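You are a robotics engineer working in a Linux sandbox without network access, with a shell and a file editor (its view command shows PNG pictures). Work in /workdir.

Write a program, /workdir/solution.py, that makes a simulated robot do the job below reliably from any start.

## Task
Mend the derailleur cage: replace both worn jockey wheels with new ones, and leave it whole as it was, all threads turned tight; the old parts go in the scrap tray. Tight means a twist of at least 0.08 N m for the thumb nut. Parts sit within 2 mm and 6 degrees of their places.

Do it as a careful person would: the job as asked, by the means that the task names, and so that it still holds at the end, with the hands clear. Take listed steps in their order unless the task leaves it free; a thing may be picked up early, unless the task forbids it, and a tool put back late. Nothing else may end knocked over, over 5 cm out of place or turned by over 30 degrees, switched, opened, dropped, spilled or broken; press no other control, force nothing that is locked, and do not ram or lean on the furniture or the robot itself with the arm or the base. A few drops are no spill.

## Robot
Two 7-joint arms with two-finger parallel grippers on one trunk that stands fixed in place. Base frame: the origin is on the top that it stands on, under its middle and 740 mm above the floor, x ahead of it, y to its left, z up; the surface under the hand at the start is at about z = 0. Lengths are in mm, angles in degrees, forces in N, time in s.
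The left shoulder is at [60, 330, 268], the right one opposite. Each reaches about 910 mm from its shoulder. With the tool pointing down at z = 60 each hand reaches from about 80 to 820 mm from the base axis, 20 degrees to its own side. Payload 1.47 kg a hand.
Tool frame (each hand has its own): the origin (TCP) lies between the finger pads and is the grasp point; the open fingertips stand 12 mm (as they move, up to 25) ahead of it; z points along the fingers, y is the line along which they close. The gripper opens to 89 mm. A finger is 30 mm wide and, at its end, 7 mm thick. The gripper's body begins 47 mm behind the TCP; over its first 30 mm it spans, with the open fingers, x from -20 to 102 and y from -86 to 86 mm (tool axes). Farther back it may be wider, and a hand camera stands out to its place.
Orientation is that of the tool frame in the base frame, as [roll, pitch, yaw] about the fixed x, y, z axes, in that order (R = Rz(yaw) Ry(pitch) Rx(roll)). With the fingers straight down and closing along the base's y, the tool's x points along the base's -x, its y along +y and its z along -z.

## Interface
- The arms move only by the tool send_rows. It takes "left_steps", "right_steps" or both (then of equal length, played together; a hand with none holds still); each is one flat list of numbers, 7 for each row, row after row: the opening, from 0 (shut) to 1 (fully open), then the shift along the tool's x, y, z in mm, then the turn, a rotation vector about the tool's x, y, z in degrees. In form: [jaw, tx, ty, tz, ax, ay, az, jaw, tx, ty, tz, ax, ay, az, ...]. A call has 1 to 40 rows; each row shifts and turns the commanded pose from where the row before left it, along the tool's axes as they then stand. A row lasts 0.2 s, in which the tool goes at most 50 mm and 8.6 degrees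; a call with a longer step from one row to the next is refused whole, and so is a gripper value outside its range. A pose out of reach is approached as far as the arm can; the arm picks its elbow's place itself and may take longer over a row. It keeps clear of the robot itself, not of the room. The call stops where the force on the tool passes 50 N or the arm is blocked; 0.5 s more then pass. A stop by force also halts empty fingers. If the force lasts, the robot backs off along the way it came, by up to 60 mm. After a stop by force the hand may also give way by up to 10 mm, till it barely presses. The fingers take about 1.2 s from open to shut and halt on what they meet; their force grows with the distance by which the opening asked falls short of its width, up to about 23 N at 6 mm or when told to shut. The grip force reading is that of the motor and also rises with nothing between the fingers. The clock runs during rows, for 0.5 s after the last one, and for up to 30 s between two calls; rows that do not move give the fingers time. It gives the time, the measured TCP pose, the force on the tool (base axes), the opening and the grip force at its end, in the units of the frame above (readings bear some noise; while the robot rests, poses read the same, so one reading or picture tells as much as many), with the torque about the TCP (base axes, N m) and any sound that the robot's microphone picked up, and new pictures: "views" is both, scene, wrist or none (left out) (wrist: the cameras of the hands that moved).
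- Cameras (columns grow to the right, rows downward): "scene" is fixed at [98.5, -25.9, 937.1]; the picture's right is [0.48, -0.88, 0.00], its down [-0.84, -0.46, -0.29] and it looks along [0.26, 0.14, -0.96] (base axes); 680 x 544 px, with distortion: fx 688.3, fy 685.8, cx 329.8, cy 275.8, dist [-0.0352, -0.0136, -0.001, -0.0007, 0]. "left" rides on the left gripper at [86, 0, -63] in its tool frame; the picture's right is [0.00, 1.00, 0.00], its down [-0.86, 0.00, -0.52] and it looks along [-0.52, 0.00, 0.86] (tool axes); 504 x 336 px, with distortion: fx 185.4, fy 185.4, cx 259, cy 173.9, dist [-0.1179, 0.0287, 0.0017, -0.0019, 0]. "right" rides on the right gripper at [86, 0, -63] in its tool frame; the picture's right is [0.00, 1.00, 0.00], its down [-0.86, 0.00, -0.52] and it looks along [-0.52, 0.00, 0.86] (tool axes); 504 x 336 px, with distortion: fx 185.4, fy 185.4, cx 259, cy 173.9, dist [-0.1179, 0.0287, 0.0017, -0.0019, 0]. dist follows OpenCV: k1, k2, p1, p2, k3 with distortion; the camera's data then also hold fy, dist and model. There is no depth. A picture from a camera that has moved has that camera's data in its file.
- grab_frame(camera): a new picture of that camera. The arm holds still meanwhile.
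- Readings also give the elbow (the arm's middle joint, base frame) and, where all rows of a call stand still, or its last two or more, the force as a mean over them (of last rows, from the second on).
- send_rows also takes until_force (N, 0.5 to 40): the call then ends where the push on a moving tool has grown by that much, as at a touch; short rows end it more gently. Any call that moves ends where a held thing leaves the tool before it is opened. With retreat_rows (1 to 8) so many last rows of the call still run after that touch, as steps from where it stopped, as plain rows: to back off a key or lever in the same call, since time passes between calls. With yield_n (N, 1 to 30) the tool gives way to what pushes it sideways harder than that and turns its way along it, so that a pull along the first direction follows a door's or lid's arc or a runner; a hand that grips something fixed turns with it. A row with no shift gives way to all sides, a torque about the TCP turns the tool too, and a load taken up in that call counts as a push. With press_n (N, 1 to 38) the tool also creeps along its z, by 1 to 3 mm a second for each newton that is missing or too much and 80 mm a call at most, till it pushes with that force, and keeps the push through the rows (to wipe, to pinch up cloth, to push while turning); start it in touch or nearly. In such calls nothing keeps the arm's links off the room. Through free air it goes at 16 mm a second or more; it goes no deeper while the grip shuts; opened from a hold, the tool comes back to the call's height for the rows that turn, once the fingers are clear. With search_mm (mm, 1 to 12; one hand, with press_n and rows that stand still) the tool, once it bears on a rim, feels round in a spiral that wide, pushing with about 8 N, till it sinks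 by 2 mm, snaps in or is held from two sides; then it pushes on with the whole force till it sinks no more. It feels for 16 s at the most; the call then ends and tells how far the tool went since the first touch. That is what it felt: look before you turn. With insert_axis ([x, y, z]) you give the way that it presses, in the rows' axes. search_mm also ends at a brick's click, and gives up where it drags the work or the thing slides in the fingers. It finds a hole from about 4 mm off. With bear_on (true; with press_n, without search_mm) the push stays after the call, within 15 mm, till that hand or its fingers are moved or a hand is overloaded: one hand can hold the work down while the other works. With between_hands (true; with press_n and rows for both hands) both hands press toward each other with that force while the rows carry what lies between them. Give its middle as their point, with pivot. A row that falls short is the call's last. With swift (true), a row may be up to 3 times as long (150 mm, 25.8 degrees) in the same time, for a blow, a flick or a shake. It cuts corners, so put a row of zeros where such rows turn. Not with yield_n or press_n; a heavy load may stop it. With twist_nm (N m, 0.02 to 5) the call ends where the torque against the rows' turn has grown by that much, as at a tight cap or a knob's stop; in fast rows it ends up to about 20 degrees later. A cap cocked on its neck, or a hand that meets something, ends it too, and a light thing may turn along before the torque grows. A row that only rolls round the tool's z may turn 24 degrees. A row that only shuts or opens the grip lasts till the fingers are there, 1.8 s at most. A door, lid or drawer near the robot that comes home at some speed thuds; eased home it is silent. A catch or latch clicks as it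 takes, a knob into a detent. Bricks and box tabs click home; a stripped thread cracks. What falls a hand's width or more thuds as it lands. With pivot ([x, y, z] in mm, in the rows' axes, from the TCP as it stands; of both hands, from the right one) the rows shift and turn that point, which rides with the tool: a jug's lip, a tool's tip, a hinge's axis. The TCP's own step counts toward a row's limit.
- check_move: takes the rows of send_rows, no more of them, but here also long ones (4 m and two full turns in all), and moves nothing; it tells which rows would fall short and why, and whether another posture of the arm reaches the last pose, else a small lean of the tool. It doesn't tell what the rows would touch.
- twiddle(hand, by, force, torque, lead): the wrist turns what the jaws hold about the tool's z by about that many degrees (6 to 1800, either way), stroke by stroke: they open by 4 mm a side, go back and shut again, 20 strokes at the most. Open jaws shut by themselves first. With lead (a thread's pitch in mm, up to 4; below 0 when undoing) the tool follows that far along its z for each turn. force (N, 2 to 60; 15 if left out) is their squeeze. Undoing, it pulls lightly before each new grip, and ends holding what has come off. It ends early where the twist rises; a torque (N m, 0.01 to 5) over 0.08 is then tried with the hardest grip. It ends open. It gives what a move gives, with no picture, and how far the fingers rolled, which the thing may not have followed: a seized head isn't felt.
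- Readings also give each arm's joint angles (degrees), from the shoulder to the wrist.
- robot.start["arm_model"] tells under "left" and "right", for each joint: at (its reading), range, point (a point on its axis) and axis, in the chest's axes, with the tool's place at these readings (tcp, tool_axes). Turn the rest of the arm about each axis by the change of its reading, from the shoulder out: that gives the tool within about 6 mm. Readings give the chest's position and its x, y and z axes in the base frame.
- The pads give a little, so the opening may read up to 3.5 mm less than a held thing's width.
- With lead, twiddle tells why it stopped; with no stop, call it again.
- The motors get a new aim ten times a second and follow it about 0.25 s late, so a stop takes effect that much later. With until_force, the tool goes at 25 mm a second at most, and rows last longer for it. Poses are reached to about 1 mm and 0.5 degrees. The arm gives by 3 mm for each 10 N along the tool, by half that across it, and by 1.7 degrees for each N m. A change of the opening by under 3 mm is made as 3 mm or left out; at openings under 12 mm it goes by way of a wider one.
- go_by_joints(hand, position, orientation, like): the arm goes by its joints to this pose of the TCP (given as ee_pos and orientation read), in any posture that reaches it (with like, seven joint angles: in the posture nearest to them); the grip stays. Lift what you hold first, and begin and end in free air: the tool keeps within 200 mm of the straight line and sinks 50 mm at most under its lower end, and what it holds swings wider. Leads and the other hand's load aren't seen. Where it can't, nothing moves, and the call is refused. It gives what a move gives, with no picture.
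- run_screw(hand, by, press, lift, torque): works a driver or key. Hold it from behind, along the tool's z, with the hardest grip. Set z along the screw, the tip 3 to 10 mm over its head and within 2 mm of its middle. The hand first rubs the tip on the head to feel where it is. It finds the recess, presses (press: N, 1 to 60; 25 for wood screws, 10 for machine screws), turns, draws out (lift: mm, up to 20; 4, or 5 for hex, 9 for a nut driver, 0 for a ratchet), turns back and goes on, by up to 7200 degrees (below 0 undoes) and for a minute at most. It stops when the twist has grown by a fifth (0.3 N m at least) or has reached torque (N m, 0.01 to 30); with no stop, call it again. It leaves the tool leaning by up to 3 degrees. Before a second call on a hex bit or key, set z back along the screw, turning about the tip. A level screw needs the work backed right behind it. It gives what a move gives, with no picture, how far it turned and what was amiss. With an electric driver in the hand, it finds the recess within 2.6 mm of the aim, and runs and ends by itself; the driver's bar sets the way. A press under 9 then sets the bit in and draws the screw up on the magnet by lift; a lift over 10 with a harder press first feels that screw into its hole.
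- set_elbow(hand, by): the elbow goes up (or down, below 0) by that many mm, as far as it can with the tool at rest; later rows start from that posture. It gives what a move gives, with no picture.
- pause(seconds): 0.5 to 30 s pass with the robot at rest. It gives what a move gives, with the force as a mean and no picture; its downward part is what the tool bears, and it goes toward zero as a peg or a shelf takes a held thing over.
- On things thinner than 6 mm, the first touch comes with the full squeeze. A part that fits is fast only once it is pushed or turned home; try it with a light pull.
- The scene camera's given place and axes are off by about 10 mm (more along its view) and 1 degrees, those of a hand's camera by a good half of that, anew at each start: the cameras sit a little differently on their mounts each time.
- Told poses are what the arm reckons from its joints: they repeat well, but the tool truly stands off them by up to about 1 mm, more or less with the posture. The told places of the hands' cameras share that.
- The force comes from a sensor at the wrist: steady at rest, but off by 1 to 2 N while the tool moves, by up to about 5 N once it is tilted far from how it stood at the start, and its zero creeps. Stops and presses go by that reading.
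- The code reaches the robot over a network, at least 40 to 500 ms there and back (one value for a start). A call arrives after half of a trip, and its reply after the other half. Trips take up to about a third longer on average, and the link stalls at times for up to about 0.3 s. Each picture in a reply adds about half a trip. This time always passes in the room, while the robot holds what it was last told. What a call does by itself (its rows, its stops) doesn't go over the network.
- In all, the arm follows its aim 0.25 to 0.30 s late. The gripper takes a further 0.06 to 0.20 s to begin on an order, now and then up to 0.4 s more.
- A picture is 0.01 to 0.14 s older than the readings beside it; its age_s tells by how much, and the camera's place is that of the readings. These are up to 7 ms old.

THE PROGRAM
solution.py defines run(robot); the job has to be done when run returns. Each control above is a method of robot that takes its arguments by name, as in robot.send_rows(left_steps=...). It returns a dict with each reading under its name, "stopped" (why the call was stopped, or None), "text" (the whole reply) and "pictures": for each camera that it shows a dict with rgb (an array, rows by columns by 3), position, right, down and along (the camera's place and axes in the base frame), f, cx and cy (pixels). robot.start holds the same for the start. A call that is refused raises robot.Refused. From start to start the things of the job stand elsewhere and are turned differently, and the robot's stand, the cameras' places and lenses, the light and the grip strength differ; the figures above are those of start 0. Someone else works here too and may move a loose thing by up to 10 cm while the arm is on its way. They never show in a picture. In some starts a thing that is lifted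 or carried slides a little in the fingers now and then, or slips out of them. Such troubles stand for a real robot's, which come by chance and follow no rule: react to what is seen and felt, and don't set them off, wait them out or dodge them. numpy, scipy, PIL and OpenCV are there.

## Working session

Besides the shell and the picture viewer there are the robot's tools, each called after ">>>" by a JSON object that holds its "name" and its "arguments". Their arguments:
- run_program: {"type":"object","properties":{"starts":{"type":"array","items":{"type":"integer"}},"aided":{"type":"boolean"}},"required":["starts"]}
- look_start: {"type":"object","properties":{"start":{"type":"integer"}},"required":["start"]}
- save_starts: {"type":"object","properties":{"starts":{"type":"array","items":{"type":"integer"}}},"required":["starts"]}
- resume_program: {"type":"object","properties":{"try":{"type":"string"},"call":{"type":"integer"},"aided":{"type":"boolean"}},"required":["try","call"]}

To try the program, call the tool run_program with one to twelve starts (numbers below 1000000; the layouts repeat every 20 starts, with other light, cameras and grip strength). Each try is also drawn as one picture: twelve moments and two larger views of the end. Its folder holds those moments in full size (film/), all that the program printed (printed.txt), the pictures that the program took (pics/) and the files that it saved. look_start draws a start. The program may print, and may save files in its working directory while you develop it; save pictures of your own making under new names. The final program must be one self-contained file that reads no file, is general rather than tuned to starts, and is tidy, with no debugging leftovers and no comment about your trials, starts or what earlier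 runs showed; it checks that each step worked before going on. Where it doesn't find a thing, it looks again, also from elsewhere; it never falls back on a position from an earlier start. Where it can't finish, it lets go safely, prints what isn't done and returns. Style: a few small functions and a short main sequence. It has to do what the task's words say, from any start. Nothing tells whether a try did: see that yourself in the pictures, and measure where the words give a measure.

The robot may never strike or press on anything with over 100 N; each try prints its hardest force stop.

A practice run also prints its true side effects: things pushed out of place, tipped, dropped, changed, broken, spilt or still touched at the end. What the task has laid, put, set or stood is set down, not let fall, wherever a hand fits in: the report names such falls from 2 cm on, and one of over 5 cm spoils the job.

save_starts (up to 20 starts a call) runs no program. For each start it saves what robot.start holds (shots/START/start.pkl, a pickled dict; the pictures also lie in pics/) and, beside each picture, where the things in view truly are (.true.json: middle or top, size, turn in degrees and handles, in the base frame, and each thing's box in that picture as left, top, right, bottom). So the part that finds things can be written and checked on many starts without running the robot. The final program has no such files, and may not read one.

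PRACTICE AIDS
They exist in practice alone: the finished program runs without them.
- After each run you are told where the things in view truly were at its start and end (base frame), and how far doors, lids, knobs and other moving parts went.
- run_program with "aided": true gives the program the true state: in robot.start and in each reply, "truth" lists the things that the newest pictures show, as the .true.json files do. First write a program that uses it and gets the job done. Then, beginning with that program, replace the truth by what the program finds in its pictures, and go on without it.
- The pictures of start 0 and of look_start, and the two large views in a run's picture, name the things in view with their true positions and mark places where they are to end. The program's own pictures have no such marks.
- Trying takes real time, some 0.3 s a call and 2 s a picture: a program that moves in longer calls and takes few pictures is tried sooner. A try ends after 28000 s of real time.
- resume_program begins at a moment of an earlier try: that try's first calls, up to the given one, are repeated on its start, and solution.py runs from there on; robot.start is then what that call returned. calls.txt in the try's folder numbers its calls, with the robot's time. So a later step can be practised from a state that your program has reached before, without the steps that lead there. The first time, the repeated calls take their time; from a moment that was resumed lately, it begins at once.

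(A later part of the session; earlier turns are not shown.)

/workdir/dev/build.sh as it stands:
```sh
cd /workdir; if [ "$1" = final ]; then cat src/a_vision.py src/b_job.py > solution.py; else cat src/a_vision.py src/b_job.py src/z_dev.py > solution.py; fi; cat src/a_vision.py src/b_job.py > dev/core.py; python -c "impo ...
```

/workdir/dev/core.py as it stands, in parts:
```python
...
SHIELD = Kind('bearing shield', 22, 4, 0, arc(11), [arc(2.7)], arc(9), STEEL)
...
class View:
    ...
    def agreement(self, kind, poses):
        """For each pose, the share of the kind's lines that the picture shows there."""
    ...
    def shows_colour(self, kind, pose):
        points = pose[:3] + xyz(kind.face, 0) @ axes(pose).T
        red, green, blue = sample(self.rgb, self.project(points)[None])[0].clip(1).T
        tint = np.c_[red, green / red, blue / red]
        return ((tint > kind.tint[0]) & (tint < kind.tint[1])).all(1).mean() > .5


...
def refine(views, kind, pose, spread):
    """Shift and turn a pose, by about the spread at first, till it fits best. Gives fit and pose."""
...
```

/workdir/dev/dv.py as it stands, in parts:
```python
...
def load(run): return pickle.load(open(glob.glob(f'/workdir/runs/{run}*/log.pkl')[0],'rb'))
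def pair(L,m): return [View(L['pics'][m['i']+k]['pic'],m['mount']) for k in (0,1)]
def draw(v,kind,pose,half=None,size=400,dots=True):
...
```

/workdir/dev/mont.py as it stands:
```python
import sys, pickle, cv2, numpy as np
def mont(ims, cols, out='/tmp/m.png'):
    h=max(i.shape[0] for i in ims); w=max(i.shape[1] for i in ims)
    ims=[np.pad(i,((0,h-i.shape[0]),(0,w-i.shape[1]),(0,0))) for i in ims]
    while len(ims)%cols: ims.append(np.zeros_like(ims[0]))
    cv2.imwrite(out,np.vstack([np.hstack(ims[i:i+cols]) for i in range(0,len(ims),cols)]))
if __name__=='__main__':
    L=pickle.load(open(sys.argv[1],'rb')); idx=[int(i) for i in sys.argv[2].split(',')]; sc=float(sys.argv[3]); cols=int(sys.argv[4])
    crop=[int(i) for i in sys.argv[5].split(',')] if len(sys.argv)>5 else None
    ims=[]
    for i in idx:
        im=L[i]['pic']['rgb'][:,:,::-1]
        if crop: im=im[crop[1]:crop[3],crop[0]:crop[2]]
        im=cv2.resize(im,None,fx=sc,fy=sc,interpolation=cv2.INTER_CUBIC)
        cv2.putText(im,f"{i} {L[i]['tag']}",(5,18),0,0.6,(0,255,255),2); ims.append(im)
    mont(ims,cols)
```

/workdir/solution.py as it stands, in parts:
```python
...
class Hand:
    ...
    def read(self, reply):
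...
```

>>> {"name": "run_program", "arguments": {"starts": [1,2,3,6,8,9], "aided": true}}

```text
start 1: the program ran to its end; ended at 1245 s after 375 calls; force stops 0; side effects: none; picture: runs/024_start1/film.png
truly, at the start (base frame, mm): new jockey wheel middle [238.0, 105.0, 15.0], turned -90.0 degrees; new jockey wheel middle [238.0, 20.0, 15.0], turned -90.0 degrees; cage plate middle [330.0, 60.0, 52.0], turned -90.0 degrees; thumb nut middle [330.0, 95.0, 59.0], turned -90.0 degrees; thumb nut middle [330.0, 25.0, 59.0], turned -90.0 degrees; worn jockey wheel middle [330.0, 95.0, 44.0], turned -90.0 degrees; worn jockey wheel middle [330.0, 25.0, 44.0], turned -90.0 degrees; scrap tray top [295.0, -168.0, 3.0], turned -90.0 degrees; scrap tray middle [295.0, -168.0, 11.0], turned -90.0 degrees; leaflet middle [633.0, -1.0, 133.0], turned -89.0 degrees; side lens middle [310.0, -285.0, 15.0], turned -90.0 degrees; lamp lens middle [405.0, -325.0, 15.0], turned -90.0 degrees; side lens middle [310.0, -335.0, 15.0], turned -90.0 degrees; circuit board middle [222.0, -332.0, 18.0], turned -90.0 degrees
truly, at the end (base frame, mm): new jockey wheel middle [330.0, 95.0, 44.0], turned -89.0 degrees; new jockey wheel middle [330.0, 25.0, 44.0], turned -90.0 degrees; cage plate middle [330.0, 60.0, 52.0], turned -90.0 degrees; thumb nut middle [330.0, 95.0, 59.0], turned -105.0 degrees; thumb nut middle [330.0, 25.0, 59.0], turned -106.0 degrees; worn jockey wheel middle [326.0, -167.0, 7.0], turned 1.0 degrees; worn jockey wheel middle [266.0, -168.0, 7.0], turned -1.0 degrees; scrap tray top [295.0, -168.0, 3.0], turned -90.0 degrees; scrap tray middle [295.0, -168.0, 11.0], turned -90.0 degrees; side lens middle [310.0, -285.0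, 15.0], turned -90.0 degrees; lamp lens middle [405.0, -325.0, 15.0], turned -90.0 degrees; side lens middle [310.0, -335.0, 15.0], turned -90.0 degrees; circuit board middle [222.0, -332.0, 18.0], turned -90.0 degrees; leaflet middle [633.0, -1.0, 133.0], turned -89.0 degrees; leaflet middle [398.0, 650.0, 133.0], turned -90.0 degrees; seventeen-tooth cog middle [235.0, 562.0, 21.0], turned -90.0 degrees
The cage is mended.
clock 1245 cpu 64 calls 375

start 2: the program ran to its end; ended at 1492 s after 416 calls; force stops 0; side effects: none; picture: runs/024_start2/film.png
truly, at the start (base frame, mm): new jockey wheel middle [238.0, 205.0, 15.0], turned -90.0 degrees; new jockey wheel middle [238.0, 120.0, 15.0], turned -90.0 degrees; cage plate middle [330.0, 160.0, 52.0], turned -90.0 degrees; thumb nut middle [330.0, 195.0, 59.0], turned -90.0 degrees; thumb nut middle [330.0, 125.0, 59.0], turned -90.0 degrees; worn jockey wheel middle [330.0, 195.0, 44.0], turned -90.0 degrees; worn jockey wheel middle [330.0, 125.0, 44.0], turned -90.0 degrees; scrap tray top [295.0, -68.0, 3.0], turned -90.0 degrees; leaflet middle [625.0, 140.0, 133.0], turned -92.0 degrees; sixteen-tooth cog middle [168.0, 560.0, 21.0], turned -90.0 degrees; scrap tray middle [295.0, -68.0, 11.0], turned -90.0 degrees; leaflet middle [399.0, 750.0, 133.0], turned -90.0 degrees; seventeen-tooth cog middle [235.0, 662.0, 21.0], turned -90.0 degrees; lamp lens middle [405.0, -225.0, 15.0], turned -90.0 degrees; side lens middle [310.0, -185.0, 15.0], turned -90.0 degrees
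truly, at the end (base frame, mm): new jockey wheel middle [330.0, 195.0, 44.0], turned -90.0 degrees; new jockey wheel middle [330.0, 125.0, 44.0], turned 180.0 degrees; cage plate middle [330.0, 160.0, 52.0], turned -90.0 degrees; thumb nut middle [330.0, 195.0, 59.0], turned -123.0 degrees; thumb nut middle [330.0, 125.0, 59.0], turned -123.0 degrees; worn jockey wheel middle [324.0, -66.0, 7.0], turned -11.0 degrees; worn jockey wheel middle [266.0, -67.0, 7.0], turned 0.0 degrees; scrap tray top [295.0, -67.0, 3.0], turned -90.0 degrees; scrap tray middle [295.0, -67.0, 11.0], turned -90.0 degrees; side lens middle [310.0, -185.0, 15.0], turned -90.0 degrees; lamp lens middle [405.0, -225.0, 15.0], turned -90.0 degrees; side lens middle [310.0, -235.0, 15.0], turned -90.0 degrees; circuit board middle [222.0, -232.0, 18.0], turned -90.0 degrees; leaflet middle [625.0, 140.0, 133.0], turned -92.0 degrees; mirror cup middle [222.0, -325.0, 9.0], turned -90.0 degrees; sixteen-tooth cog middle [168.0, 560.0, 21.0], turned -90.0 degrees
The cage is mended.
clock 1492 cpu 78 calls 415

start 3: the program ran to its end; ended at 1444 s after 456 calls; force stops 0; side effects: none; picture: runs/024_start3/film.png
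truly, at the start (base frame, mm): new jockey wheel middle [188.0, 105.0, 15.0], turned -90.0 degrees; new jockey wheel middle [188.0, 20.0, 15.0], turned -90.0 degrees; cage plate middle [280.0, 60.0, 52.0], turned -90.0 degrees; thumb nut middle [280.0, 95.0, 59.0], turned -90.0 degrees; thumb nut middle [280.0, 25.0, 59.0], turned -90.0 degrees; worn jockey wheel middle [280.0, 95.0, 44.0], turned -90.0 degrees; worn jockey wheel middle [280.0, 25.0, 44.0], turned -90.0 degrees; scrap tray top [245.0, -168.0, 3.0], turned -90.0 degrees; leaflet middle [574.0, -3.0, 133.0], turned -93.0 degrees; scrap tray middle [245.0, -168.0, 11.0], turned -90.0 degrees; side lens middle [260.0, -285.0, 15.0], turned -90.0 degrees; lamp lens middle [355.0, -325.0, 15.0], turned -90.0 degrees; side lens middle [260.0, -335.0, 15.0], turned -90.0 degrees; circuit board middle [172.0, -332.0, 18.0], turned -90.0 degrees; leaflet middle [539.0, -460.0, 133.0], turned -90.0 degrees
truly, at the end (base frame, mm): new jockey wheel middle [280.0, 95.0, 44.0], turned -90.0 degrees; new jockey wheel middle [280.0, 25.0, 44.0], turned -90.0 degrees; cage plate middle [280.0, 60.0, 52.0], turned -90.0 degrees; thumb nut middle [280.0, 95.0, 59.0], turned -82.0 degrees; thumb nut middle [280.0, 25.0, 59.0], turned -101.0 degrees; worn jockey wheel middle [275.0, -166.0, 7.0], turned -1.0 degrees; worn jockey wheel middle [214.0, -167.0, 7.0], turned 0.0 degrees; scrap tray top [245.0, -167.0, 3.0], turned -90.0 degrees; scrap tray middle [245.0, -167.0, 11.0], turned -90.0 degrees; side lens middle [260.0, -285.0, 15.0], turned -90.0 degrees; lamp lens middle [355.0, -325.0, 15.0], turned -90.0 degrees; side lens middle [260.0, -335.0, 15.0], turned -90.0 degrees; circuit board middle [172.0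, -332.0, 18.0], turned -90.0 degrees; leaflet middle [574.0, -3.0, 133.0], turned -93.0 degrees; leaflet middle [348.0, 650.0, 133.0], turned -90.0 degrees; seventeen-tooth cog middle [185.0, 562.0, 21.0], turned -90.0 degrees
153   pick bearing shield False hang 26.0 w 30.5
159   DRAG bearing shield [306.3  68.4  10.5   0.    0.   -1. ] (43-25j)
168   measure bearing shield guess [341.   48.4  10.5] -> 0.86 [319.8  61.9   8.5   0.    0.    1.8] true ([319.0, 62.0, 9.0], -22.0, 15)
175   pick bearing shield False hang 25.0 w 30.5
181   DRAG bearing shield [325.4  65.4   5.7  -0.   -0.    0.4] (25-25j)
The cage is mended.
clock 1444 cpu 82 calls 456

start 6: the program ran to its end; ended at 1352 s after 498 calls; force stops 0; side effects: none; picture: runs/024_start6/film.png
truly, at the start (base frame, mm): new jockey wheel middle [238.0, 155.0, 15.0], turned -90.0 degrees; new jockey wheel middle [238.0, 70.0, 15.0], turned -90.0 degrees; cage plate middle [330.0, 110.0, 52.0], turned -90.0 degrees; thumb nut middle [330.0, 145.0, 59.0], turned -90.0 degrees; thumb nut middle [330.0, 75.0, 59.0], turned -90.0 degrees; worn jockey wheel middle [330.0, 145.0, 44.0], turned -90.0 degrees; worn jockey wheel middle [330.0, 75.0, 44.0], turned -90.0 degrees; scrap tray top [295.0, -118.0, 3.0], turned -90.0 degrees; leaflet middle [622.0, 71.0, 133.0], turned -91.0 degrees; scrap tray middle [295.0, -118.0, 11.0], turned -90.0 degrees; lamp lens middle [405.0, -275.0, 15.0], turned -90.0 degrees; side lens middle [310.0, -235.0, 15.0], turned -90.0 degrees; sixteen-tooth cog middle [168.0, 510.0, 21.0], turned -90.0 degrees; leaflet middle [399.0, 700.0, 133.0], turned -90.0 degrees; seventeen-tooth cog middle [235.0, 612.0, 21.0], turned -90.0 degrees; side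 lens middle [310.0, -285.0, 15.0], turned -90.0 degrees
truly, at the end (base frame, mm): bearing shield middle [317.0, 114.0, 20.0], turned -90.0 degrees; new jockey wheel middle [330.0, 145.0, 44.0], turned -69.0 degrees; bearing shield middle [330.0, 75.0, 49.0], turned -89.0 degrees; new jockey wheel middle [330.0, 75.0, 44.0], turned -87.0 degrees; cage plate middle [440.0, 20.0, 14.0], turned -90.0 degrees; thumb nut middle [375.0, -9.0, 9.0], turned -125.0 degrees; thumb nut middle [361.0, 15.0, 9.0], turned -98.0 degrees; worn jockey wheel middle [325.0, -117.0, 7.0], turned 0.0 degrees; worn jockey wheel middle [266.0, -117.0, 7.0], turned -2.0 degrees; scrap tray top [295.0, -118.0, 3.0], turned -90.0 degrees; scrap tray middle [295.0, -118.0, 11.0], turned -90.0 degrees; side lens middle [310.0, -235.0, 15.0], turned -90.0 degrees; leaflet middle [622.0, 71.0, 133.0], turned -91.0 degrees; sixteen-tooth cog middle [168.0, 510.0, 21.0], turned -90.0 degrees; leaflet middle [399.0, 700.0, 133.0], turned -90.0 degrees; seventeen-tooth cog middle [235.0, 612.0, 21.0], turned -90.0 degrees
321   pick bearing shield False hang 22.0 w 30.7
326   DRAG bearing shield [329.1 108.   38.5   0.    0.   -3.4] (-50+0j)
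356   measure bearing shield guess [345.6 159.9   8.7] -> 0.68 [334.9 152.1   4.9   0.    0.    0.2] true ([317.0, 114.0, 20.0], -90.0, 90)
358   pick bearing shield False hang 22.0 w 31.4
364   measure bearing shield guess [334.9 152.1   4.9] -> 0.70 [340.2 156.1   2.8  -0.    0.   -2.8] true ([317.0, 114.0, 20.0], -90.0, 90)
364   DRAG bearing shield [340.2 156.1   2.8  -0.    0.   -2.8] (35+35j)
385   measure bearing shield guess [332.9 147.3  -5.2] -> 0.66 [340.4 157.4   3.5  -0.    0.   -0.1] true ([317.0, 114.0, 20.0], -90.0, 90)
387   pick bearing shield False hang 22.0 w 31.1
393   measure bearing shield guess [340.4 157.4   3.5] -> 0.67 [337.1 153.2   4.4   0.    0.   -2.1] true ([317.0, 114.0, 20.0], -90.0, 90)
393   DRAG bearing shield [337.1 153.2   4.4   0.    0.   -2.1] (-50+0j)
414   measure bearing shield guess [349.7 155.3  -8.4] -> 0.66 [333.3 154.7   3.4  -0.    0.    3.5] true ([317.0, 114.0, 20.0], -90.0, 90)
416   pick bearing shield False hang 22.0 w 30.7
422   measure bearing shield guess [333.3 154.7   3.4] -> 0.67 [339.5 154.7   2.4  -0.    0.   -1.1] true ([317.0, 114.0, 20.0], -90.0, 90)
422   DRAG bearing shield [339.5 154.7   2.4  -0.    0.   -1.1] 50j
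Stopped: a bearing shield was not found. Not done: close the cage, tighten the nuts, check the scrap tray.
clock 1352 cpu 108 calls 498

start 8: the program ran to its end; ended at 751 s after 230 calls; force stops 0; side effects: none; picture: runs/024_start8/film.png
truly, at the start (base frame, mm): new jockey wheel middle [238.0, 155.0, 15.0], turned -90.0 degrees; new jockey wheel middle [238.0, 69.0, 15.0], turned -95.0 degrees; cage plate middle [330.0, 110.0, 52.0], turned -90.0 degrees; thumb nut middle [330.0, 145.0, 59.0], turned -90.0 degrees; thumb nut middle [330.0, 75.0, 59.0], turned -90.0 degrees; worn jockey wheel middle [330.0, 145.0, 44.0], turned -90.0 degrees; worn jockey wheel middle [330.0, 75.0, 44.0], turned -90.0 degrees; scrap tray top [295.0, -118.0, 3.0], turned -90.0 degrees; scrap tray middle [295.0, -118.0, 11.0], turned -90.0 degrees; leaflet middle [615.0, 44.0, 133.0], turned -90.0 degrees; leaflet middle [399.0, 700.0, 133.0], turned -90.0 degrees; side lens middle [310.0, -235.0, 15.0], turned -90.0 degrees; lamp lens middle [405.0, -275.0, 15.0], turned -90.0 degrees; side lens middle [310.0, -285.0, 15.0], turned -90.0 degrees; circuit board middle [222.0, -282.0, 18.0], turned -90.0 degrees
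truly, at the end (base frame, mm): bearing shield middle [375.0, 131.0, 14.0], turned 117.0 degrees; new jockey wheel middle [238.0, 155.0, 15.0], turned -90.0 degrees; bearing shield middle [325.0, -3.0, 6.0], turned -90.0 degrees; new jockey wheel middle [238.0, 69.0, 15.0], turned -95.0 degrees; cage plate middle [441.0, 21.0, 14.0], turned -90.0 degrees; thumb nut middle [272.0, 204.0, 9.0], turned -112.0 degrees; thumb nut middle [376.0, -9.0, 9.0], turned -120.0 degrees; worn jockey wheel middle [330.0, 145.0, 44.0], turned -90.0 degrees; worn jockey wheel middle [330.0, 75.0, 44.0], turned -87.0 degrees; scrap tray top [295.0, -118.0, 3.0], turned -90.0 degrees; leaflet middle [615.0, 44.0, 133.0], turned -90.0 degrees; scrap tray middle [295.0, -118.0, 11.0], turned -90.0 degrees; side lens middle [310.0, -235.0, 15.0], turned -90.0 degrees; lamp lens middle [405.0, -275.0, 15.0], turned -90.0 degrees; side lens middle [310.0, -285.0, 15.0], turned -90.0 degrees; leaflet middle [399.0, 700.0, 133.0], turned -90.0 degrees
101   measure cage plate guess [413.   36.6  11.5] -> 1.02 [413.1  36.6  10.6   0.1 -17.   83.3] true ([412.0, 36.0, 11.0], -97.0, 164)
118   measure cage plate guess [441.7  20.3  13.5] -> 1.08 [442.4  20.4  13.5  -0.   -0.   89.8] true ([441.0, 21.0, 14.0], -90.0, 180)
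Stopped: a bearing shield was not found. Not done: open the cage, scrap the worn wheels, fit the new wheels, close the cage, tighten the nuts, check the scrap tray.
clock 751 cpu 60 calls 230

start 9: the program ran to its end; ended at 726 s after 215 calls; force stops 0; side effects: none; picture: runs/024_start9/film.png
truly, at the start (base frame, mm): new jockey wheel middle [238.0, 155.0, 15.0], turned -90.0 degrees; new jockey wheel middle [238.0, 70.0, 15.0], turned -90.0 degrees; cage plate middle [330.0, 110.0, 52.0], turned -90.0 degrees; thumb nut middle [330.0, 145.0, 59.0], turned -90.0 degrees; thumb nut middle [330.0, 75.0, 59.0], turned -90.0 degrees; worn jockey wheel middle [330.0, 145.0, 44.0], turned -90.0 degrees; worn jockey wheel middle [330.0, 75.0, 44.0], turned -90.0 degrees; scrap tray top [295.0, -118.0, 3.0], turned -90.0 degrees; scrap tray middle [295.0, -118.0, 11.0], turned -90.0 degrees; leaflet middle [634.0, 175.0, 133.0], turned -90.0 degrees; side lens middle [310.0, -235.0, 15.0], turned -90.0 degrees; leaflet middle [398.0, 700.0, 133.0], turned -90.0 degrees; lamp lens middle [405.0, -275.0, 15.0], turned -90.0 degrees; side lens middle [310.0, -285.0, 15.0], turned -90.0 degrees; seventeen-tooth cog middle [235.0, 612.0, 21.0], turned -90.0 degrees; circuit board middle [222.0, -282.0, 18.0], turned -90.0 degrees
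truly, at the end (base frame, mm): bearing shield middle [330.0, 145.0, 49.0], turned -90.0 degrees; new jockey wheel middle [238.0, 155.0, 15.0], turned -90.0 degrees; bearing shield middle [330.0, 37.0, 20.0], turned 0.0 degrees; new jockey wheel middle [238.0, 70.0, 15.0], turned -90.0 degrees; cage plate middle [441.0, 21.0, 14.0], turned -90.0 degrees; thumb nut middle [272.0, 202.0, 9.0], turned -130.0 degrees; thumb nut middle [376.0, -9.0, 9.0], turned -122.0 degrees; worn jockey wheel middle [330.0, 145.0, 44.0], turned -90.0 degrees; worn jockey wheel middle [330.0, 75.0, 44.0], turned -90.0 degrees; scrap tray top [295.0, -118.0, 3.0], turned -90.0 degrees; scrap tray middle [295.0, -118.0, 11.0], turned -90.0 degrees; leaflet middle [634.0, 175.0, 133.0], turned -90.0 degrees; leaflet middle [398.0, 700.0, 133.0], turned -90.0 degrees; sixteen-tooth cog middle [168.0, 510.0, 21.0], turned -90.0 degrees; seventeen-tooth cog middle [235.0, 612.0, 21.0], turned -90.0 degrees; side lens middle [310.0, -235.0, 15.0], turned -90.0 degrees
Stopped: a bearing shield was not found. Not done: open the cage, scrap the worn wheels, fit the new wheels, close the cage, tighten the nuts, check the scrap tray.
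clock 726 cpu 43 calls 214
```

```bash
cd /workdir; for s in 1 2 3 6 8 9; do echo == $s; grep -E "LOST|BRING" runs/024_start$s/moves.txt | grep -B1 LOST | grep -v '^--' | cut -c1-100; done; for s in 8 9; do grep -E "LOST|measure|WIDE" runs/024_start$s/moves.txt | tail -22 | cut -c1-190; done; cat dev/dv.py | head -40
```

```text
== 1
== 2
BRING new wheel g
  LOST injected at [  0. -36.  96.] w 0.0
== 3
BRING thumb nut lay_aside
  LOST injected at [  43. -115.   58.] w 0.0
BRING bearing shield lay_aside
  LOST injected at [37. -7. 97.] w 0.0
BRING thumb nut g
  LOST injected at [  0. -35.  98.] w 0.0
== 6
BRING thumb nut lay_aside
  LOST injected at [  38. -107.   58.] w 0.0
BRING cage plate lay_aside
  LOST injected at [ 41. -34.  97.] w 0.0
BRING bearing shield g
  LOST injected at [-0. 35. 97.] w 0.0
== 8
BRING cage plate lay_aside
  LOST injected at [110. -89.  58.] w 0.0
BRING bearing shield lay_aside
  LOST injected at [31. -0. 98.] w 0.0
== 9
BRING bearing shield lay_aside
  LOST injected at [ -4. -93.  83.] w 0.0
  measure bearing shield guess [326.7  -2.    6. ] -> 0.97 [326.6  -2.6   5.4   0.   -0.   -1.6] true ([325.0, -3.0, 6.0], -90.0, 0)
  measure bearing shield guess [331.4 145.1  49. ] -> 0.78 [331.3 145.   48.2   0.    0.   -4.8] true ([330.0, 145.0, 49.0], -90.0, 0)
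  LOST injected at [31. -0. 98.] w 0.0
  measure bearing shield guess [362.4 109.8  48.2] ->  None true ([375.0, 131.0, 14.0], 117.0, 61)
  measure bearing shield guess [362.4 109.8  48.2] -> 0.20 [355.8 110.   38.2   0.    0.    2.3] true ([375.0, 131.0, 14.0], 117.0, 61)
  WIDE bearing shield guess [362.4 109.8  35. ] -> 0.35 [350.9 234.4   3.   -0.    0.   14.2] true ([375.0, 131.0, 14.0], 117.0, 61)
  WIDE bearing shield guess [362.7 -20.2  35. ] -> 0.32 [350.5 -55.7  -1.7   0.    0.   20.7] true ([325.0, -3.0, 6.0], -90.0, 0)
  WIDE bearing shield guess [362.2 239.8  35. ] -> 0.52 [416.3 121.2  10.8  -4.4  38.9  -2.5] true ([375.0, 131.0, 14.0], 117.0, 61)
  measure bearing shield guess [416.3 121.2  10.8] -> 0.41 [408.5 128.7  18.5  -0.    0.    2.5] true ([375.0, 131.0, 14.0], 117.0, 61)
  measure bearing shield guess [416.3 121.2  10.8] -> 0.35 [405.5 129.2  20.1  -0.    0.    2.3] true ([375.0, 131.0, 14.0], 117.0, 61)
  WIDE bearing shield guess [252.4 109.5  35. ] -> 0.74 [375.2 130.   15.2 -28.9 -24.1   0.6] true ([375.0, 131.0, 14.0], 117.0, 61)
  measure bearing shield guess [375.2 130.   15.2] -> 0.27 [376.  130.9  12.7   0.   -0.    5.3] true ([375.0, 131.0, 14.0], 117.0, 61)
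  measure bearing shield guess [375.2 130.   15.2] -> 0.29 [375.3 128.6  19.    0.   -0.   -1.2] true ([375.0, 131.0, 14.0], 117.0, 61)
  WIDE bearing shield guess [432.4 109.9  35. ] -> 1.01 [326.2  -3.7   3.    0.    0.   -1.6] true ([325.0, -3.0, 6.0], -90.0, 0)
  measure bearing shield guess [326.2  -3.7   3. ] -> 0.14 [312.   13.    5.3  -0.    0.    0.7] true ([325.0, -3.0, 6.0], -90.0, 0)
  measure bearing shield guess [326.2  -3.7   3. ] -> 0.12 [312.   12.6  13.6  -0.    0.   -0.5] true ([325.0, -3.0, 6.0], -90.0, 0)
  measure bearing shield guess [410.3 131.4  12.4] -> 0.43 [408.8 128.2  19.1   0.    0.   -3.2] true ([375.0, 131.0, 14.0], 117.0, 61)
  measure bearing shield guess [410.3 131.4  12.4] -> 0.36 [408.2 130.7  20.2  -0.   -0.   -2.7] true ([375.0, 131.0, 14.0], 117.0, 61)
  measure bearing shield guess [441.3  60.5  11.5] -> 0.56 [446.5  58.9  18.2 -25.8  25.7   3. ] true ([375.0, 131.0, 14.0], 117.0, 61)
  measure bearing shield guess [441.3  60.5  11.5] -> 0.51 [441.4  65.9  -0.1  55.4   3.3  -3.9] true ([375.0, 131.0, 14.0], 117.0, 61)
  measure bearing shield guess [440.4  60.4  20.5] -> 0.53 [445.5  60.5  17.9 -33.9  16.5  -5.2] true ([375.0, 131.0, 14.0], 117.0, 61)
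  measure bearing shield guess [440.4  60.4  20.5] -> 0.55 [436.9  57.5  18.  -10.9 -37.1  10.6] true ([375.0, 131.0, 14.0], 117.0, 61)
  measure bearing shield guess [440.1 -19.6  13.5] -> 0.55 [442.6 -19.9  17.8  35.1  13.    3.1] true None
  measure bearing shield guess [440.1 -19.6  13.5] -> 0.59 [437.1 -19.   20.   33.2 -17.2   0.9] true ([330.0, 37.0, 20.0], 0.0, 90)
  measure bearing shield guess [438.4  60.7  16.4] -> 0.55 [433.3  57.   19.7 -18.1 -54.4  -1.6] true None
  measure bearing shield guess [438.4  60.7  16.4] -> 0.58 [436.   59.7  18.5 -29.7 -22.    4.4] true ([330.0, 37.0, 20.0], 0.0, 90)
  WIDE bearing shield guess [ 326.3 -113.4   35. ] -> 0.68 [436.3 -19.9  20.8   4.1 -27.2   3.1] true ([330.0, 37.0, 20.0], 0.0, 90)
  measure bearing shield guess [436.3 -19.9  20.8] -> 0.56 [442.7 -19.2  18.7  33.2  15.4   3. ] true None
  measure bearing shield guess [436.3 -19.9  20.8] -> 0.61 [435.3 -16.8  18.9  19.3 -31.3  -4.4] true ([330.0, 37.0, 20.0], 0.0, 90)
  measure bearing shield guess [429.7 -17.5  28.5] -> 0.59 [445.8 -16.6  17.   16.8  31.4  -0.7] true None
  measure bearing shield guess [429.7 -17.5  28.5] -> 0.53 [445.5 -18.8  18.5 -22.4 -32.7   1.8] true ([330.0, 37.0, 20.0], 0.0, 90)
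  WIDE bearing shield guess [324.7 146.6  35. ] -> 0.66 [441.9  60.9  16.3 -32.7   4.5   0.2] true ([330.0, 145.0, 49.0], -90.0, 0)
  measure bearing shield guess [414.5 129.1  15.8] -> 0.43 [406.8 128.   18.1   0.    0.   -5.4] true ([330.0, 37.0, 20.0], 0.0, 90)
  measure bearing shield guess [414.5 129.1  15.8] -> 0.38 [405.8 129.8  20.9   0.   -0.    1.4] true ([330.0, 145.0, 49.0], -90.0, 0)
  WIDE bearing shield guess [215.5  15.9  35. ] -> 0.82 [328.2 144.5  51.8   0.   -0.   -4.9] true ([330.0, 145.0, 49.0], -90.0, 0)
  measure bearing shield guess [328.2 144.5  51.8] -> 0.49 [322.  153.1  69.6  -0.   -0.    8.1] true ([330.0, 145.0, 49.0], -90.0, 0)
  measure bearing shield guess [328.2 144.5  51.8] -> 0.20 [335.8 154.2  70.7  -0.   -0.    5.4] true ([330.0, 145.0, 49.0], -90.0, 0)
  measure bearing shield guess [200.9 118.7   4.3] -> 0.51 [201.2 106.4   1.6  26.   25.8   3.9] true ([330.0, 145.0, 49.0], -90.0, 0)
  measure bearing shield guess [200.9 118.7   4.3] -> 0.51 [200.1 111.9   5.2 -18.7  27.1  -5.1] true None
  WIDE bearing shield guess [395.5  17.   35. ] -> 0.60 [400.5 125.6  31.2 -28.7 -42.6   0.4] true ([330.0, 37.0, 20.0], 0.0, 90)
  measure bearing shield guess [400.5 125.6  31.2] -> 0.36 [405.  130.   24.9   0.   -0.    0.5] true ([330.0, 145.0, 49.0], -90.0, 0)
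  measure bearing shield guess [400.5 125.6  31.2] -> 0.35 [407.  129.5  23.2 -25.5  34.3  -2.8] true ([330.0, 145.0, 49.0], -90.0, 0)
  measure bearing shield guess [410.3 138.2  11.8] -> 0.42 [407.2 127.6  17.9   0.    0.   -3.3] true ([330.0, 145.0, 49.0], -90.0, 0)
  measure bearing shield guess [410.3 138.2  11.8] -> 0.35 [406.8 128.8  22.2   0.    0.    1.8] true ([330.0, 145.0, 49.0], -90.0, 0)
import sys, pickle, time, glob; sys.path[:0]=['/workdir/dev']
from core import *
from mont import mont
np.set_printoptions(precision=2, suppress=True, linewidth=180)
KINDS={k.name:k for k in (NUT,SHIELD,PLATE,WORN,NEW,TRAY)}
def load(run): return pickle.load(open(glob.glob(f'/workdir/runs/{run}*/log.pkl')[0],'rb'))
def pair(L,m): return [View(L['pics'][m['i']+k]['pic'],m['mount']) for k in (0,1)]
def draw(v,kind,pose,half=None,size=400,dots=True):
    half=half or kind.radius+6; res=2*half/size
    t=(np.arange(size)-size/2)*res; g=flat(pose)+(t[:,None]+1j*t); z=pose[2]+kind.height/2
    im=sample(v.rgb,v.project(xyz(g,z))); im=(255*(np.clip(im,0,255)/255)**.7).astype('u1')[...,::-1].copy()
    P=pose[:3]+xyz(kind.points,kind.height/2)@axes(pose).T; P=v.eye+(P-v.eye)*((z-v.eye[2])/(P[:,2]-v.eye[2]))[:,None]
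    if dots:
        for p in P-pose[:3]: cv2.circle(im,(int(p[1]/res+size/2),int(p[0]/res+size/2)),1,(0,255,0),-1)
    return im
```

View /workdir/runs/024_start8/film.png

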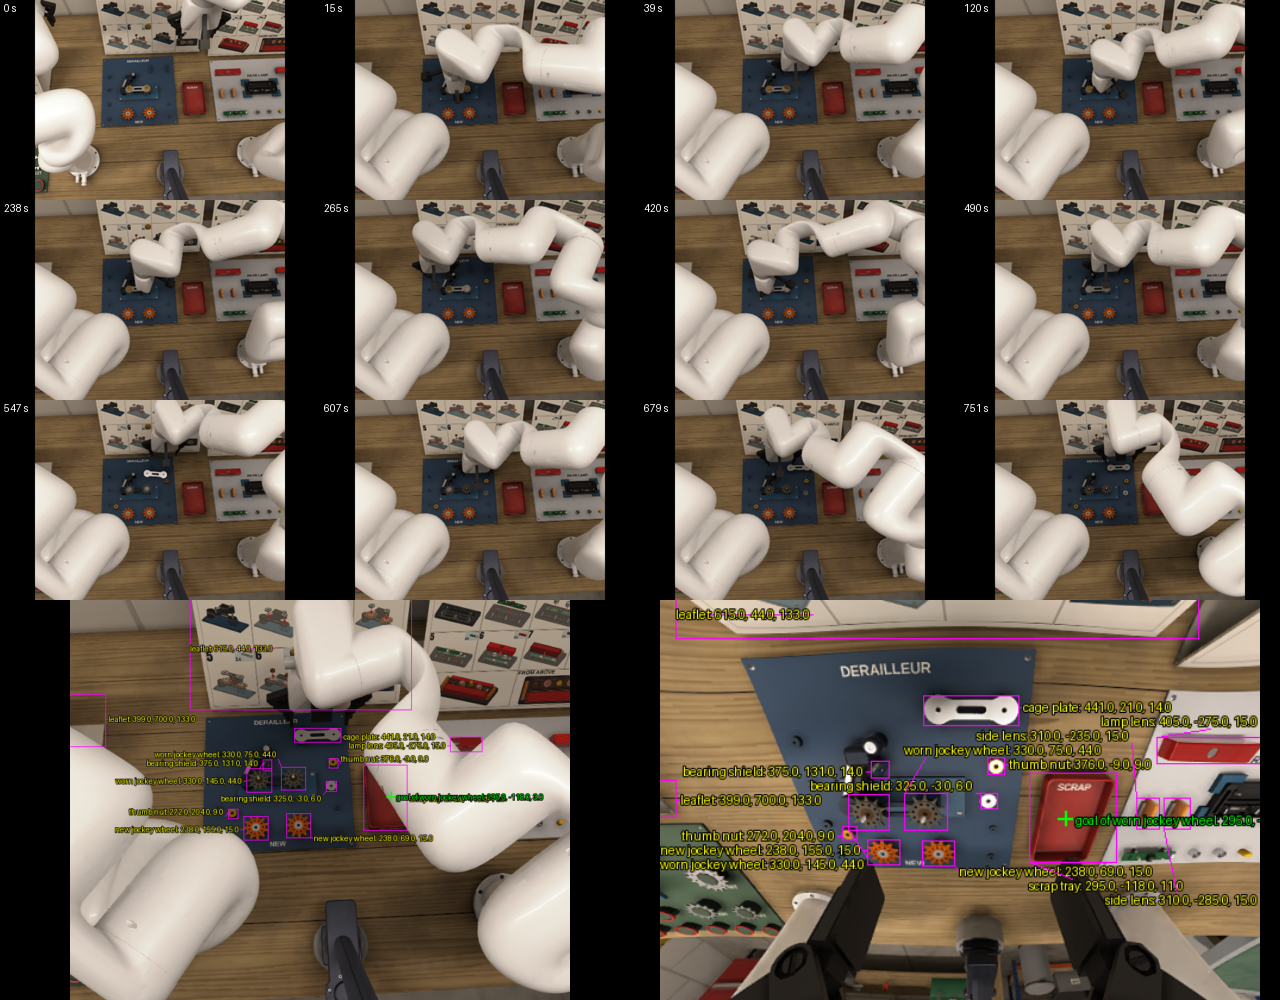

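```bash
cd /workdir/dev; cat > t21.py <<'E'
from dv import *
ims=[]
for run,c,tl in (('024_start6',(317,114,20),90),('024_start8',(375,131,14),61),('024_start9',(330,37,20),90)):
    L=load(run); n=0
    for m in L['meas']:
        if m['kind']!='bearing shield': continue
        T=[t for t in L['pics'][m['i']+1]['truth']+L['pics'][m['i']]['truth'] if t['name']=='bearing shield' and np.linalg.norm(np.array(t['centre'])-c)<3]
        if not T: continue
        V=pair(L,m); best=(0,None)
        for h in range(0,360 if tl<80 else 180,30):
            R=Rotation.from_rotvec(np.radians(tl)*np.array([np.cos(np.radians(h)),np.sin(np.radians(h)),0]))
            p=np.r_[c,R.as_euler('zyx',degrees=True)[::-1]]
            f,p=refine(V,SHIELD,p,[1,1,1,8,8,2])
            if f>best[0]: best=(f,p)
        print(run,m['reach'],m['guess'][:3],'%.2f'%best[0],best[1],[round(v.agreement(SHIELD,best[1][None])[0],2) for v in V],[v.shows_colour(SHIELD,best[1]) for v in V])
        n+=1
        if n<=4: ims+= [draw(v,SHIELD,best[1],30,240,False) for v in V]
        if n>=7: break
    while len(ims)%8: ims.append(np.zeros((240,240,3),'u1'))
cv2.imwrite('/workdir/dev/m.png',np.vstack([np.hstack(ims[k:k+8]) for k in range(0,len(ims),8)]))
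E
python t21.py
```

```text
024_start6 15 [289.13 108.04  38.52] 0.45 [317.64 112.73  18.21  12.57  91.34  -1.27] [np.float64(0.46), np.float64(0.43)] [np.False_, np.False_]
024_start6 15 [289.13 108.04  38.52] 0.58 [316.94 114.65  22.1  -15.41  90.63  -0.14] [np.float64(0.58), np.float64(0.57)] [np.False_, np.False_]
024_start6 120 [289.13 108.04  35.  ] 0.38 [313.8  110.11  20.35   8.14  74.91   5.82] [np.float64(0.3), np.float64(0.46)] [np.False_, np.False_]
024_start6 15 [348.83 141.16   3.15] 0.49 [317.29 109.86  20.85 -79.59  87.58  68.27] [np.float64(0.53), np.float64(0.45)] [np.True_, np.False_]
024_start6 15 [348.83 141.16   3.15] 0.42 [320.21 113.29  30.33 -10.58 -62.3    3.28] [np.float64(0.42), np.float64(0.42)] [np.False_, np.False_]
024_start6 15 [345.64 159.92   8.73] 0.48 [317.08 105.45  22.25  47.09  91.67 -30.27] [np.float64(0.53), np.float64(0.44)] [np.False_, np.False_]
024_start6 15 [334.87 152.1    4.86] 0.47 [318.3  112.89  12.86  17.46  85.59 -17.61] [np.float64(0.58), np.float64(0.35)] [np.True_, np.False_]
024_start8 15 [362.42 109.75  48.17] 0.46 [376.98 131.61  13.45  61.32 -30.69  16.4 ] [np.float64(0.57), np.float64(0.36)] [np.False_, np.False_]
024_start8 15 [362.42 109.75  48.17] 0.53 [376.27 131.99  13.37  55.81 -32.91  -4.52] [np.float64(0.49), np.float64(0.56)] [np.False_, np.False_]
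024_start8 120 [362.42 109.75  35.  ] 0.42 [376.24 131.07  14.3   55.25 -32.88  24.96] [np.float64(0.47), np.float64(0.37)] [np.False_, np.False_]
024_start8 120 [362.69 -20.25  35.  ] 0.56 [375.5  130.74  14.94  18.64  19.21 -20.06] [np.float64(0.64), np.float64(0.48)] [np.True_, np.False_]
024_start8 120 [362.16 239.75  35.  ] 0.36 [376.26 131.52  15.46  53.37 -32.33  11.13] [np.float64(0.45), np.float64(0.26)] [np.False_, np.False_]
024_start8 15 [416.33 121.21  10.78] 0.47 [376.13 131.52  13.71  55.7  -32.12  11.02] [np.float64(0.44), np.float64(0.51)] [np.False_, np.False_]
024_start8 15 [416.33 121.21  10.78] 0.59 [367.13 129.93  15.13  -0.47 -60.03  -6.47] [np.float64(0.59), np.float64(0.59)] [np.False_, np.False_]
024_start9 15 [325.52  16.6   48.16] 0.53 [328.53  36.04  21.03  87.97  -0.65 -25.79] [np.float64(0.54), np.float64(0.52)] [np.False_, np.True_]
024_start9 15 [325.52  16.6   48.16] 0.58 [328.33  35.77  21.08  86.08   0.36 -25.64] [np.float64(0.6), np.float64(0.55)] [np.True_, np.False_]
024_start9 120 [325.52  16.6   35.  ] 0.45 [328.68  36.09  21.26  89.18  -3.4  -63.24] [np.float64(0.5), np.float64(0.39)] [np.False_, np.True_]
024_start9 15 [440.1  -19.62  13.46] 0.32 [331.26  34.12  19.68 -72.3   22.56  28.56] [np.float64(0.35), np.float64(0.3)] [np.False_, np.False_]
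024_start9 15 [438.44  60.71  16.36] 0.36 [329.19  36.44  19.79  90.53  -0.12  -1.38] [np.float64(0.34), np.float64(0.37)] [np.False_, np.True_]
024_start9 120 [ 326.3 -113.4   35. ] 0.59 [328.88  36.56  19.75 -93.15   1.78  35.21] [np.float64(0.65), np.float64(0.54)] [np.False_, np.False_]
024_start9 15 [436.27 -19.95  20.84] 0.33 [334.6   37.94  20.53 -77.82  18.94  68.14] [np.float64(0.28), np.float64(0.39)] [np.False_, np.False_]<sys>:0: UserWarning: Gimbal lock detected. Setting third angle to zero since it is not possible to uniquely determine all angles.
```

View /workdir/dev/m.png

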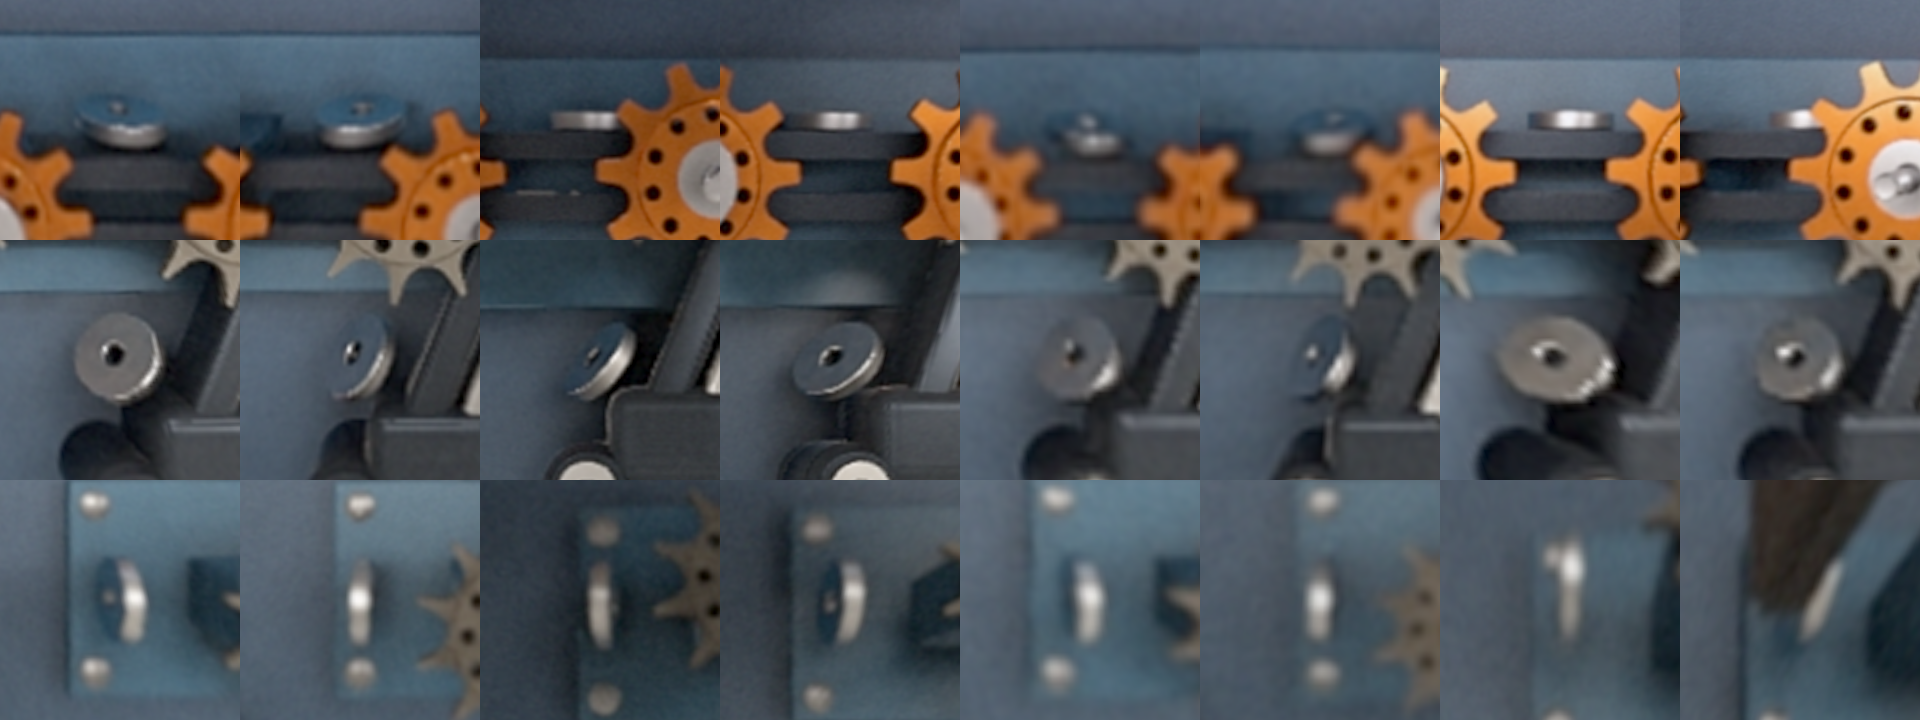

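```bash
cd /workdir; bash dev/build.sh final; python - <<'E'
import ast,re
s=open('solution.py').read(); t=ast.parse(s)
names=set()
for n in ast.walk(t):
    if isinstance(n,(ast.FunctionDef,ast.ClassDef)): names.add(n.name)
    if isinstance(n,ast.Name) and isinstance(n.ctx,ast.Store): names.add(n.id)
    if isinstance(n,ast.alias): names.add(n.asname or n.name)
    if isinstance(n,ast.Attribute) and isinstance(n.ctx,ast.Store): names.add(n.attr)
print('once:',[n for n in names if len(re.findall(r'\b'+n+r'\b',s))<2])
print('long fns:',[(n.name,n.end_lineno-n.lineno+1) for n in ast.walk(t) if isinstance(n,ast.FunctionDef) and n.end_lineno-n.lineno>17])
print(len(s.splitlines()), re.findall(r'open\(|truth|pickle|print\(.*',s))
E
grep -n '#' solution.py; tail -32 solution.py; md5sum solution.py
```

```text
once: ['run']
long fns: [('calibrate', 23), ('run', 19), ('survey', 21)]
741 ["print('The cage is mended.')", "print(f'Stopped: {trouble}. Not done: {undone}.')"]
16:PITCH, TIGHT = .8, .12                      # of the thumb nuts, mm and N m
19:FIXTURES = [                                # on the board, as bars: one end, other end, half width, top
28:FINGER = [(0, 0), (7, 0), (14, 14), (24, 32)]   # a finger's outer side: thickness at a height over its tip
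29:PLAY = 9                                    # by which the fingers open wider than a part
30:HOVER = 100                                 # TCP height at which the fingers clear the cage
31:POSTURE = [55, 15, 0, 110, 0, 60, -120]     # of the right arm, with its elbow well out
33:CALIBRATION = [                             # yaw, height and shift of the hand
36:CLEAR_FIT = .4                              # share of a part's lines that has to show
37:COLOUR_FIT = .26                            # what its colour counts on top of that
38:LEVEL, ON_SIDE = 7, 60                      # tilts up to which a part lies flat, and from which on its side
42:# ---------------------------------------------------------------- shapes of the things
87:# Colours are given as red, green over red, and blue over red.
102:# ---------------------------------------------------------------- seeing
245:# ---------------------------------------------------------------- the hand
269:        self.offset = np.zeros(3)           # of places as the camera sees them from places as the arm tells them
344:# ---------------------------------------------------------------- the bench
440:# ---------------------------------------------------------------- the work

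def cage_fit(view, plate):
    """How much a pose of the plate looks like the cage, with a nut on each end."""
    fit, plate = refine([view], PLATE, plate, [1, 1, 5, 0, 0, 2])
    ends = [level(flat(plate) + way(plate[5] - 90) * stud, plate[2] + 6.5) for stud in STUDS]
    return (fit + np.mean([refine([view], NUT, end, [1, 1, 0, 0, 0, 0])[0] for end in ends])) / 2


def park_left_arm(robot):
    left = Hand(robot, 'left')
    left.follow([np.r_[left.aim[:2], max(left.aim[2], 340), left.aim[3:]], level(280 + 500j, 380)])


def run(robot):
    job, undone = Mechanic(robot), 'the whole job'
    try:
        park_left_arm(robot)
        job.survey()
        steps = [('open the cage', job.take_off, [*job.nuts, job.plate, *job.shields]),
                 ('scrap the worn wheels', job.scrap, job.worn),
                 ('fit the new wheels', job.put_on, job.new),
                 ('close the cage', job.put_on, [*job.shields, job.plate]),
                 ('tighten the nuts', job.screw_on, job.nuts),
                 ('check the scrap tray', job.scrap, job.worn)]
        for k, (_, do, parts) in enumerate(steps):
            undone = ', '.join(name for name, *_ in steps[k:])
            for part in parts:
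                do(part)
        print('The cage is mended.')
    except (Stuck, robot.Refused) as trouble:
        print(f'Stopped: {trouble}. Not done: {undone}.')
    job.withdraw()
67673cc509a121ad35067724af10a81c  solution.py
```

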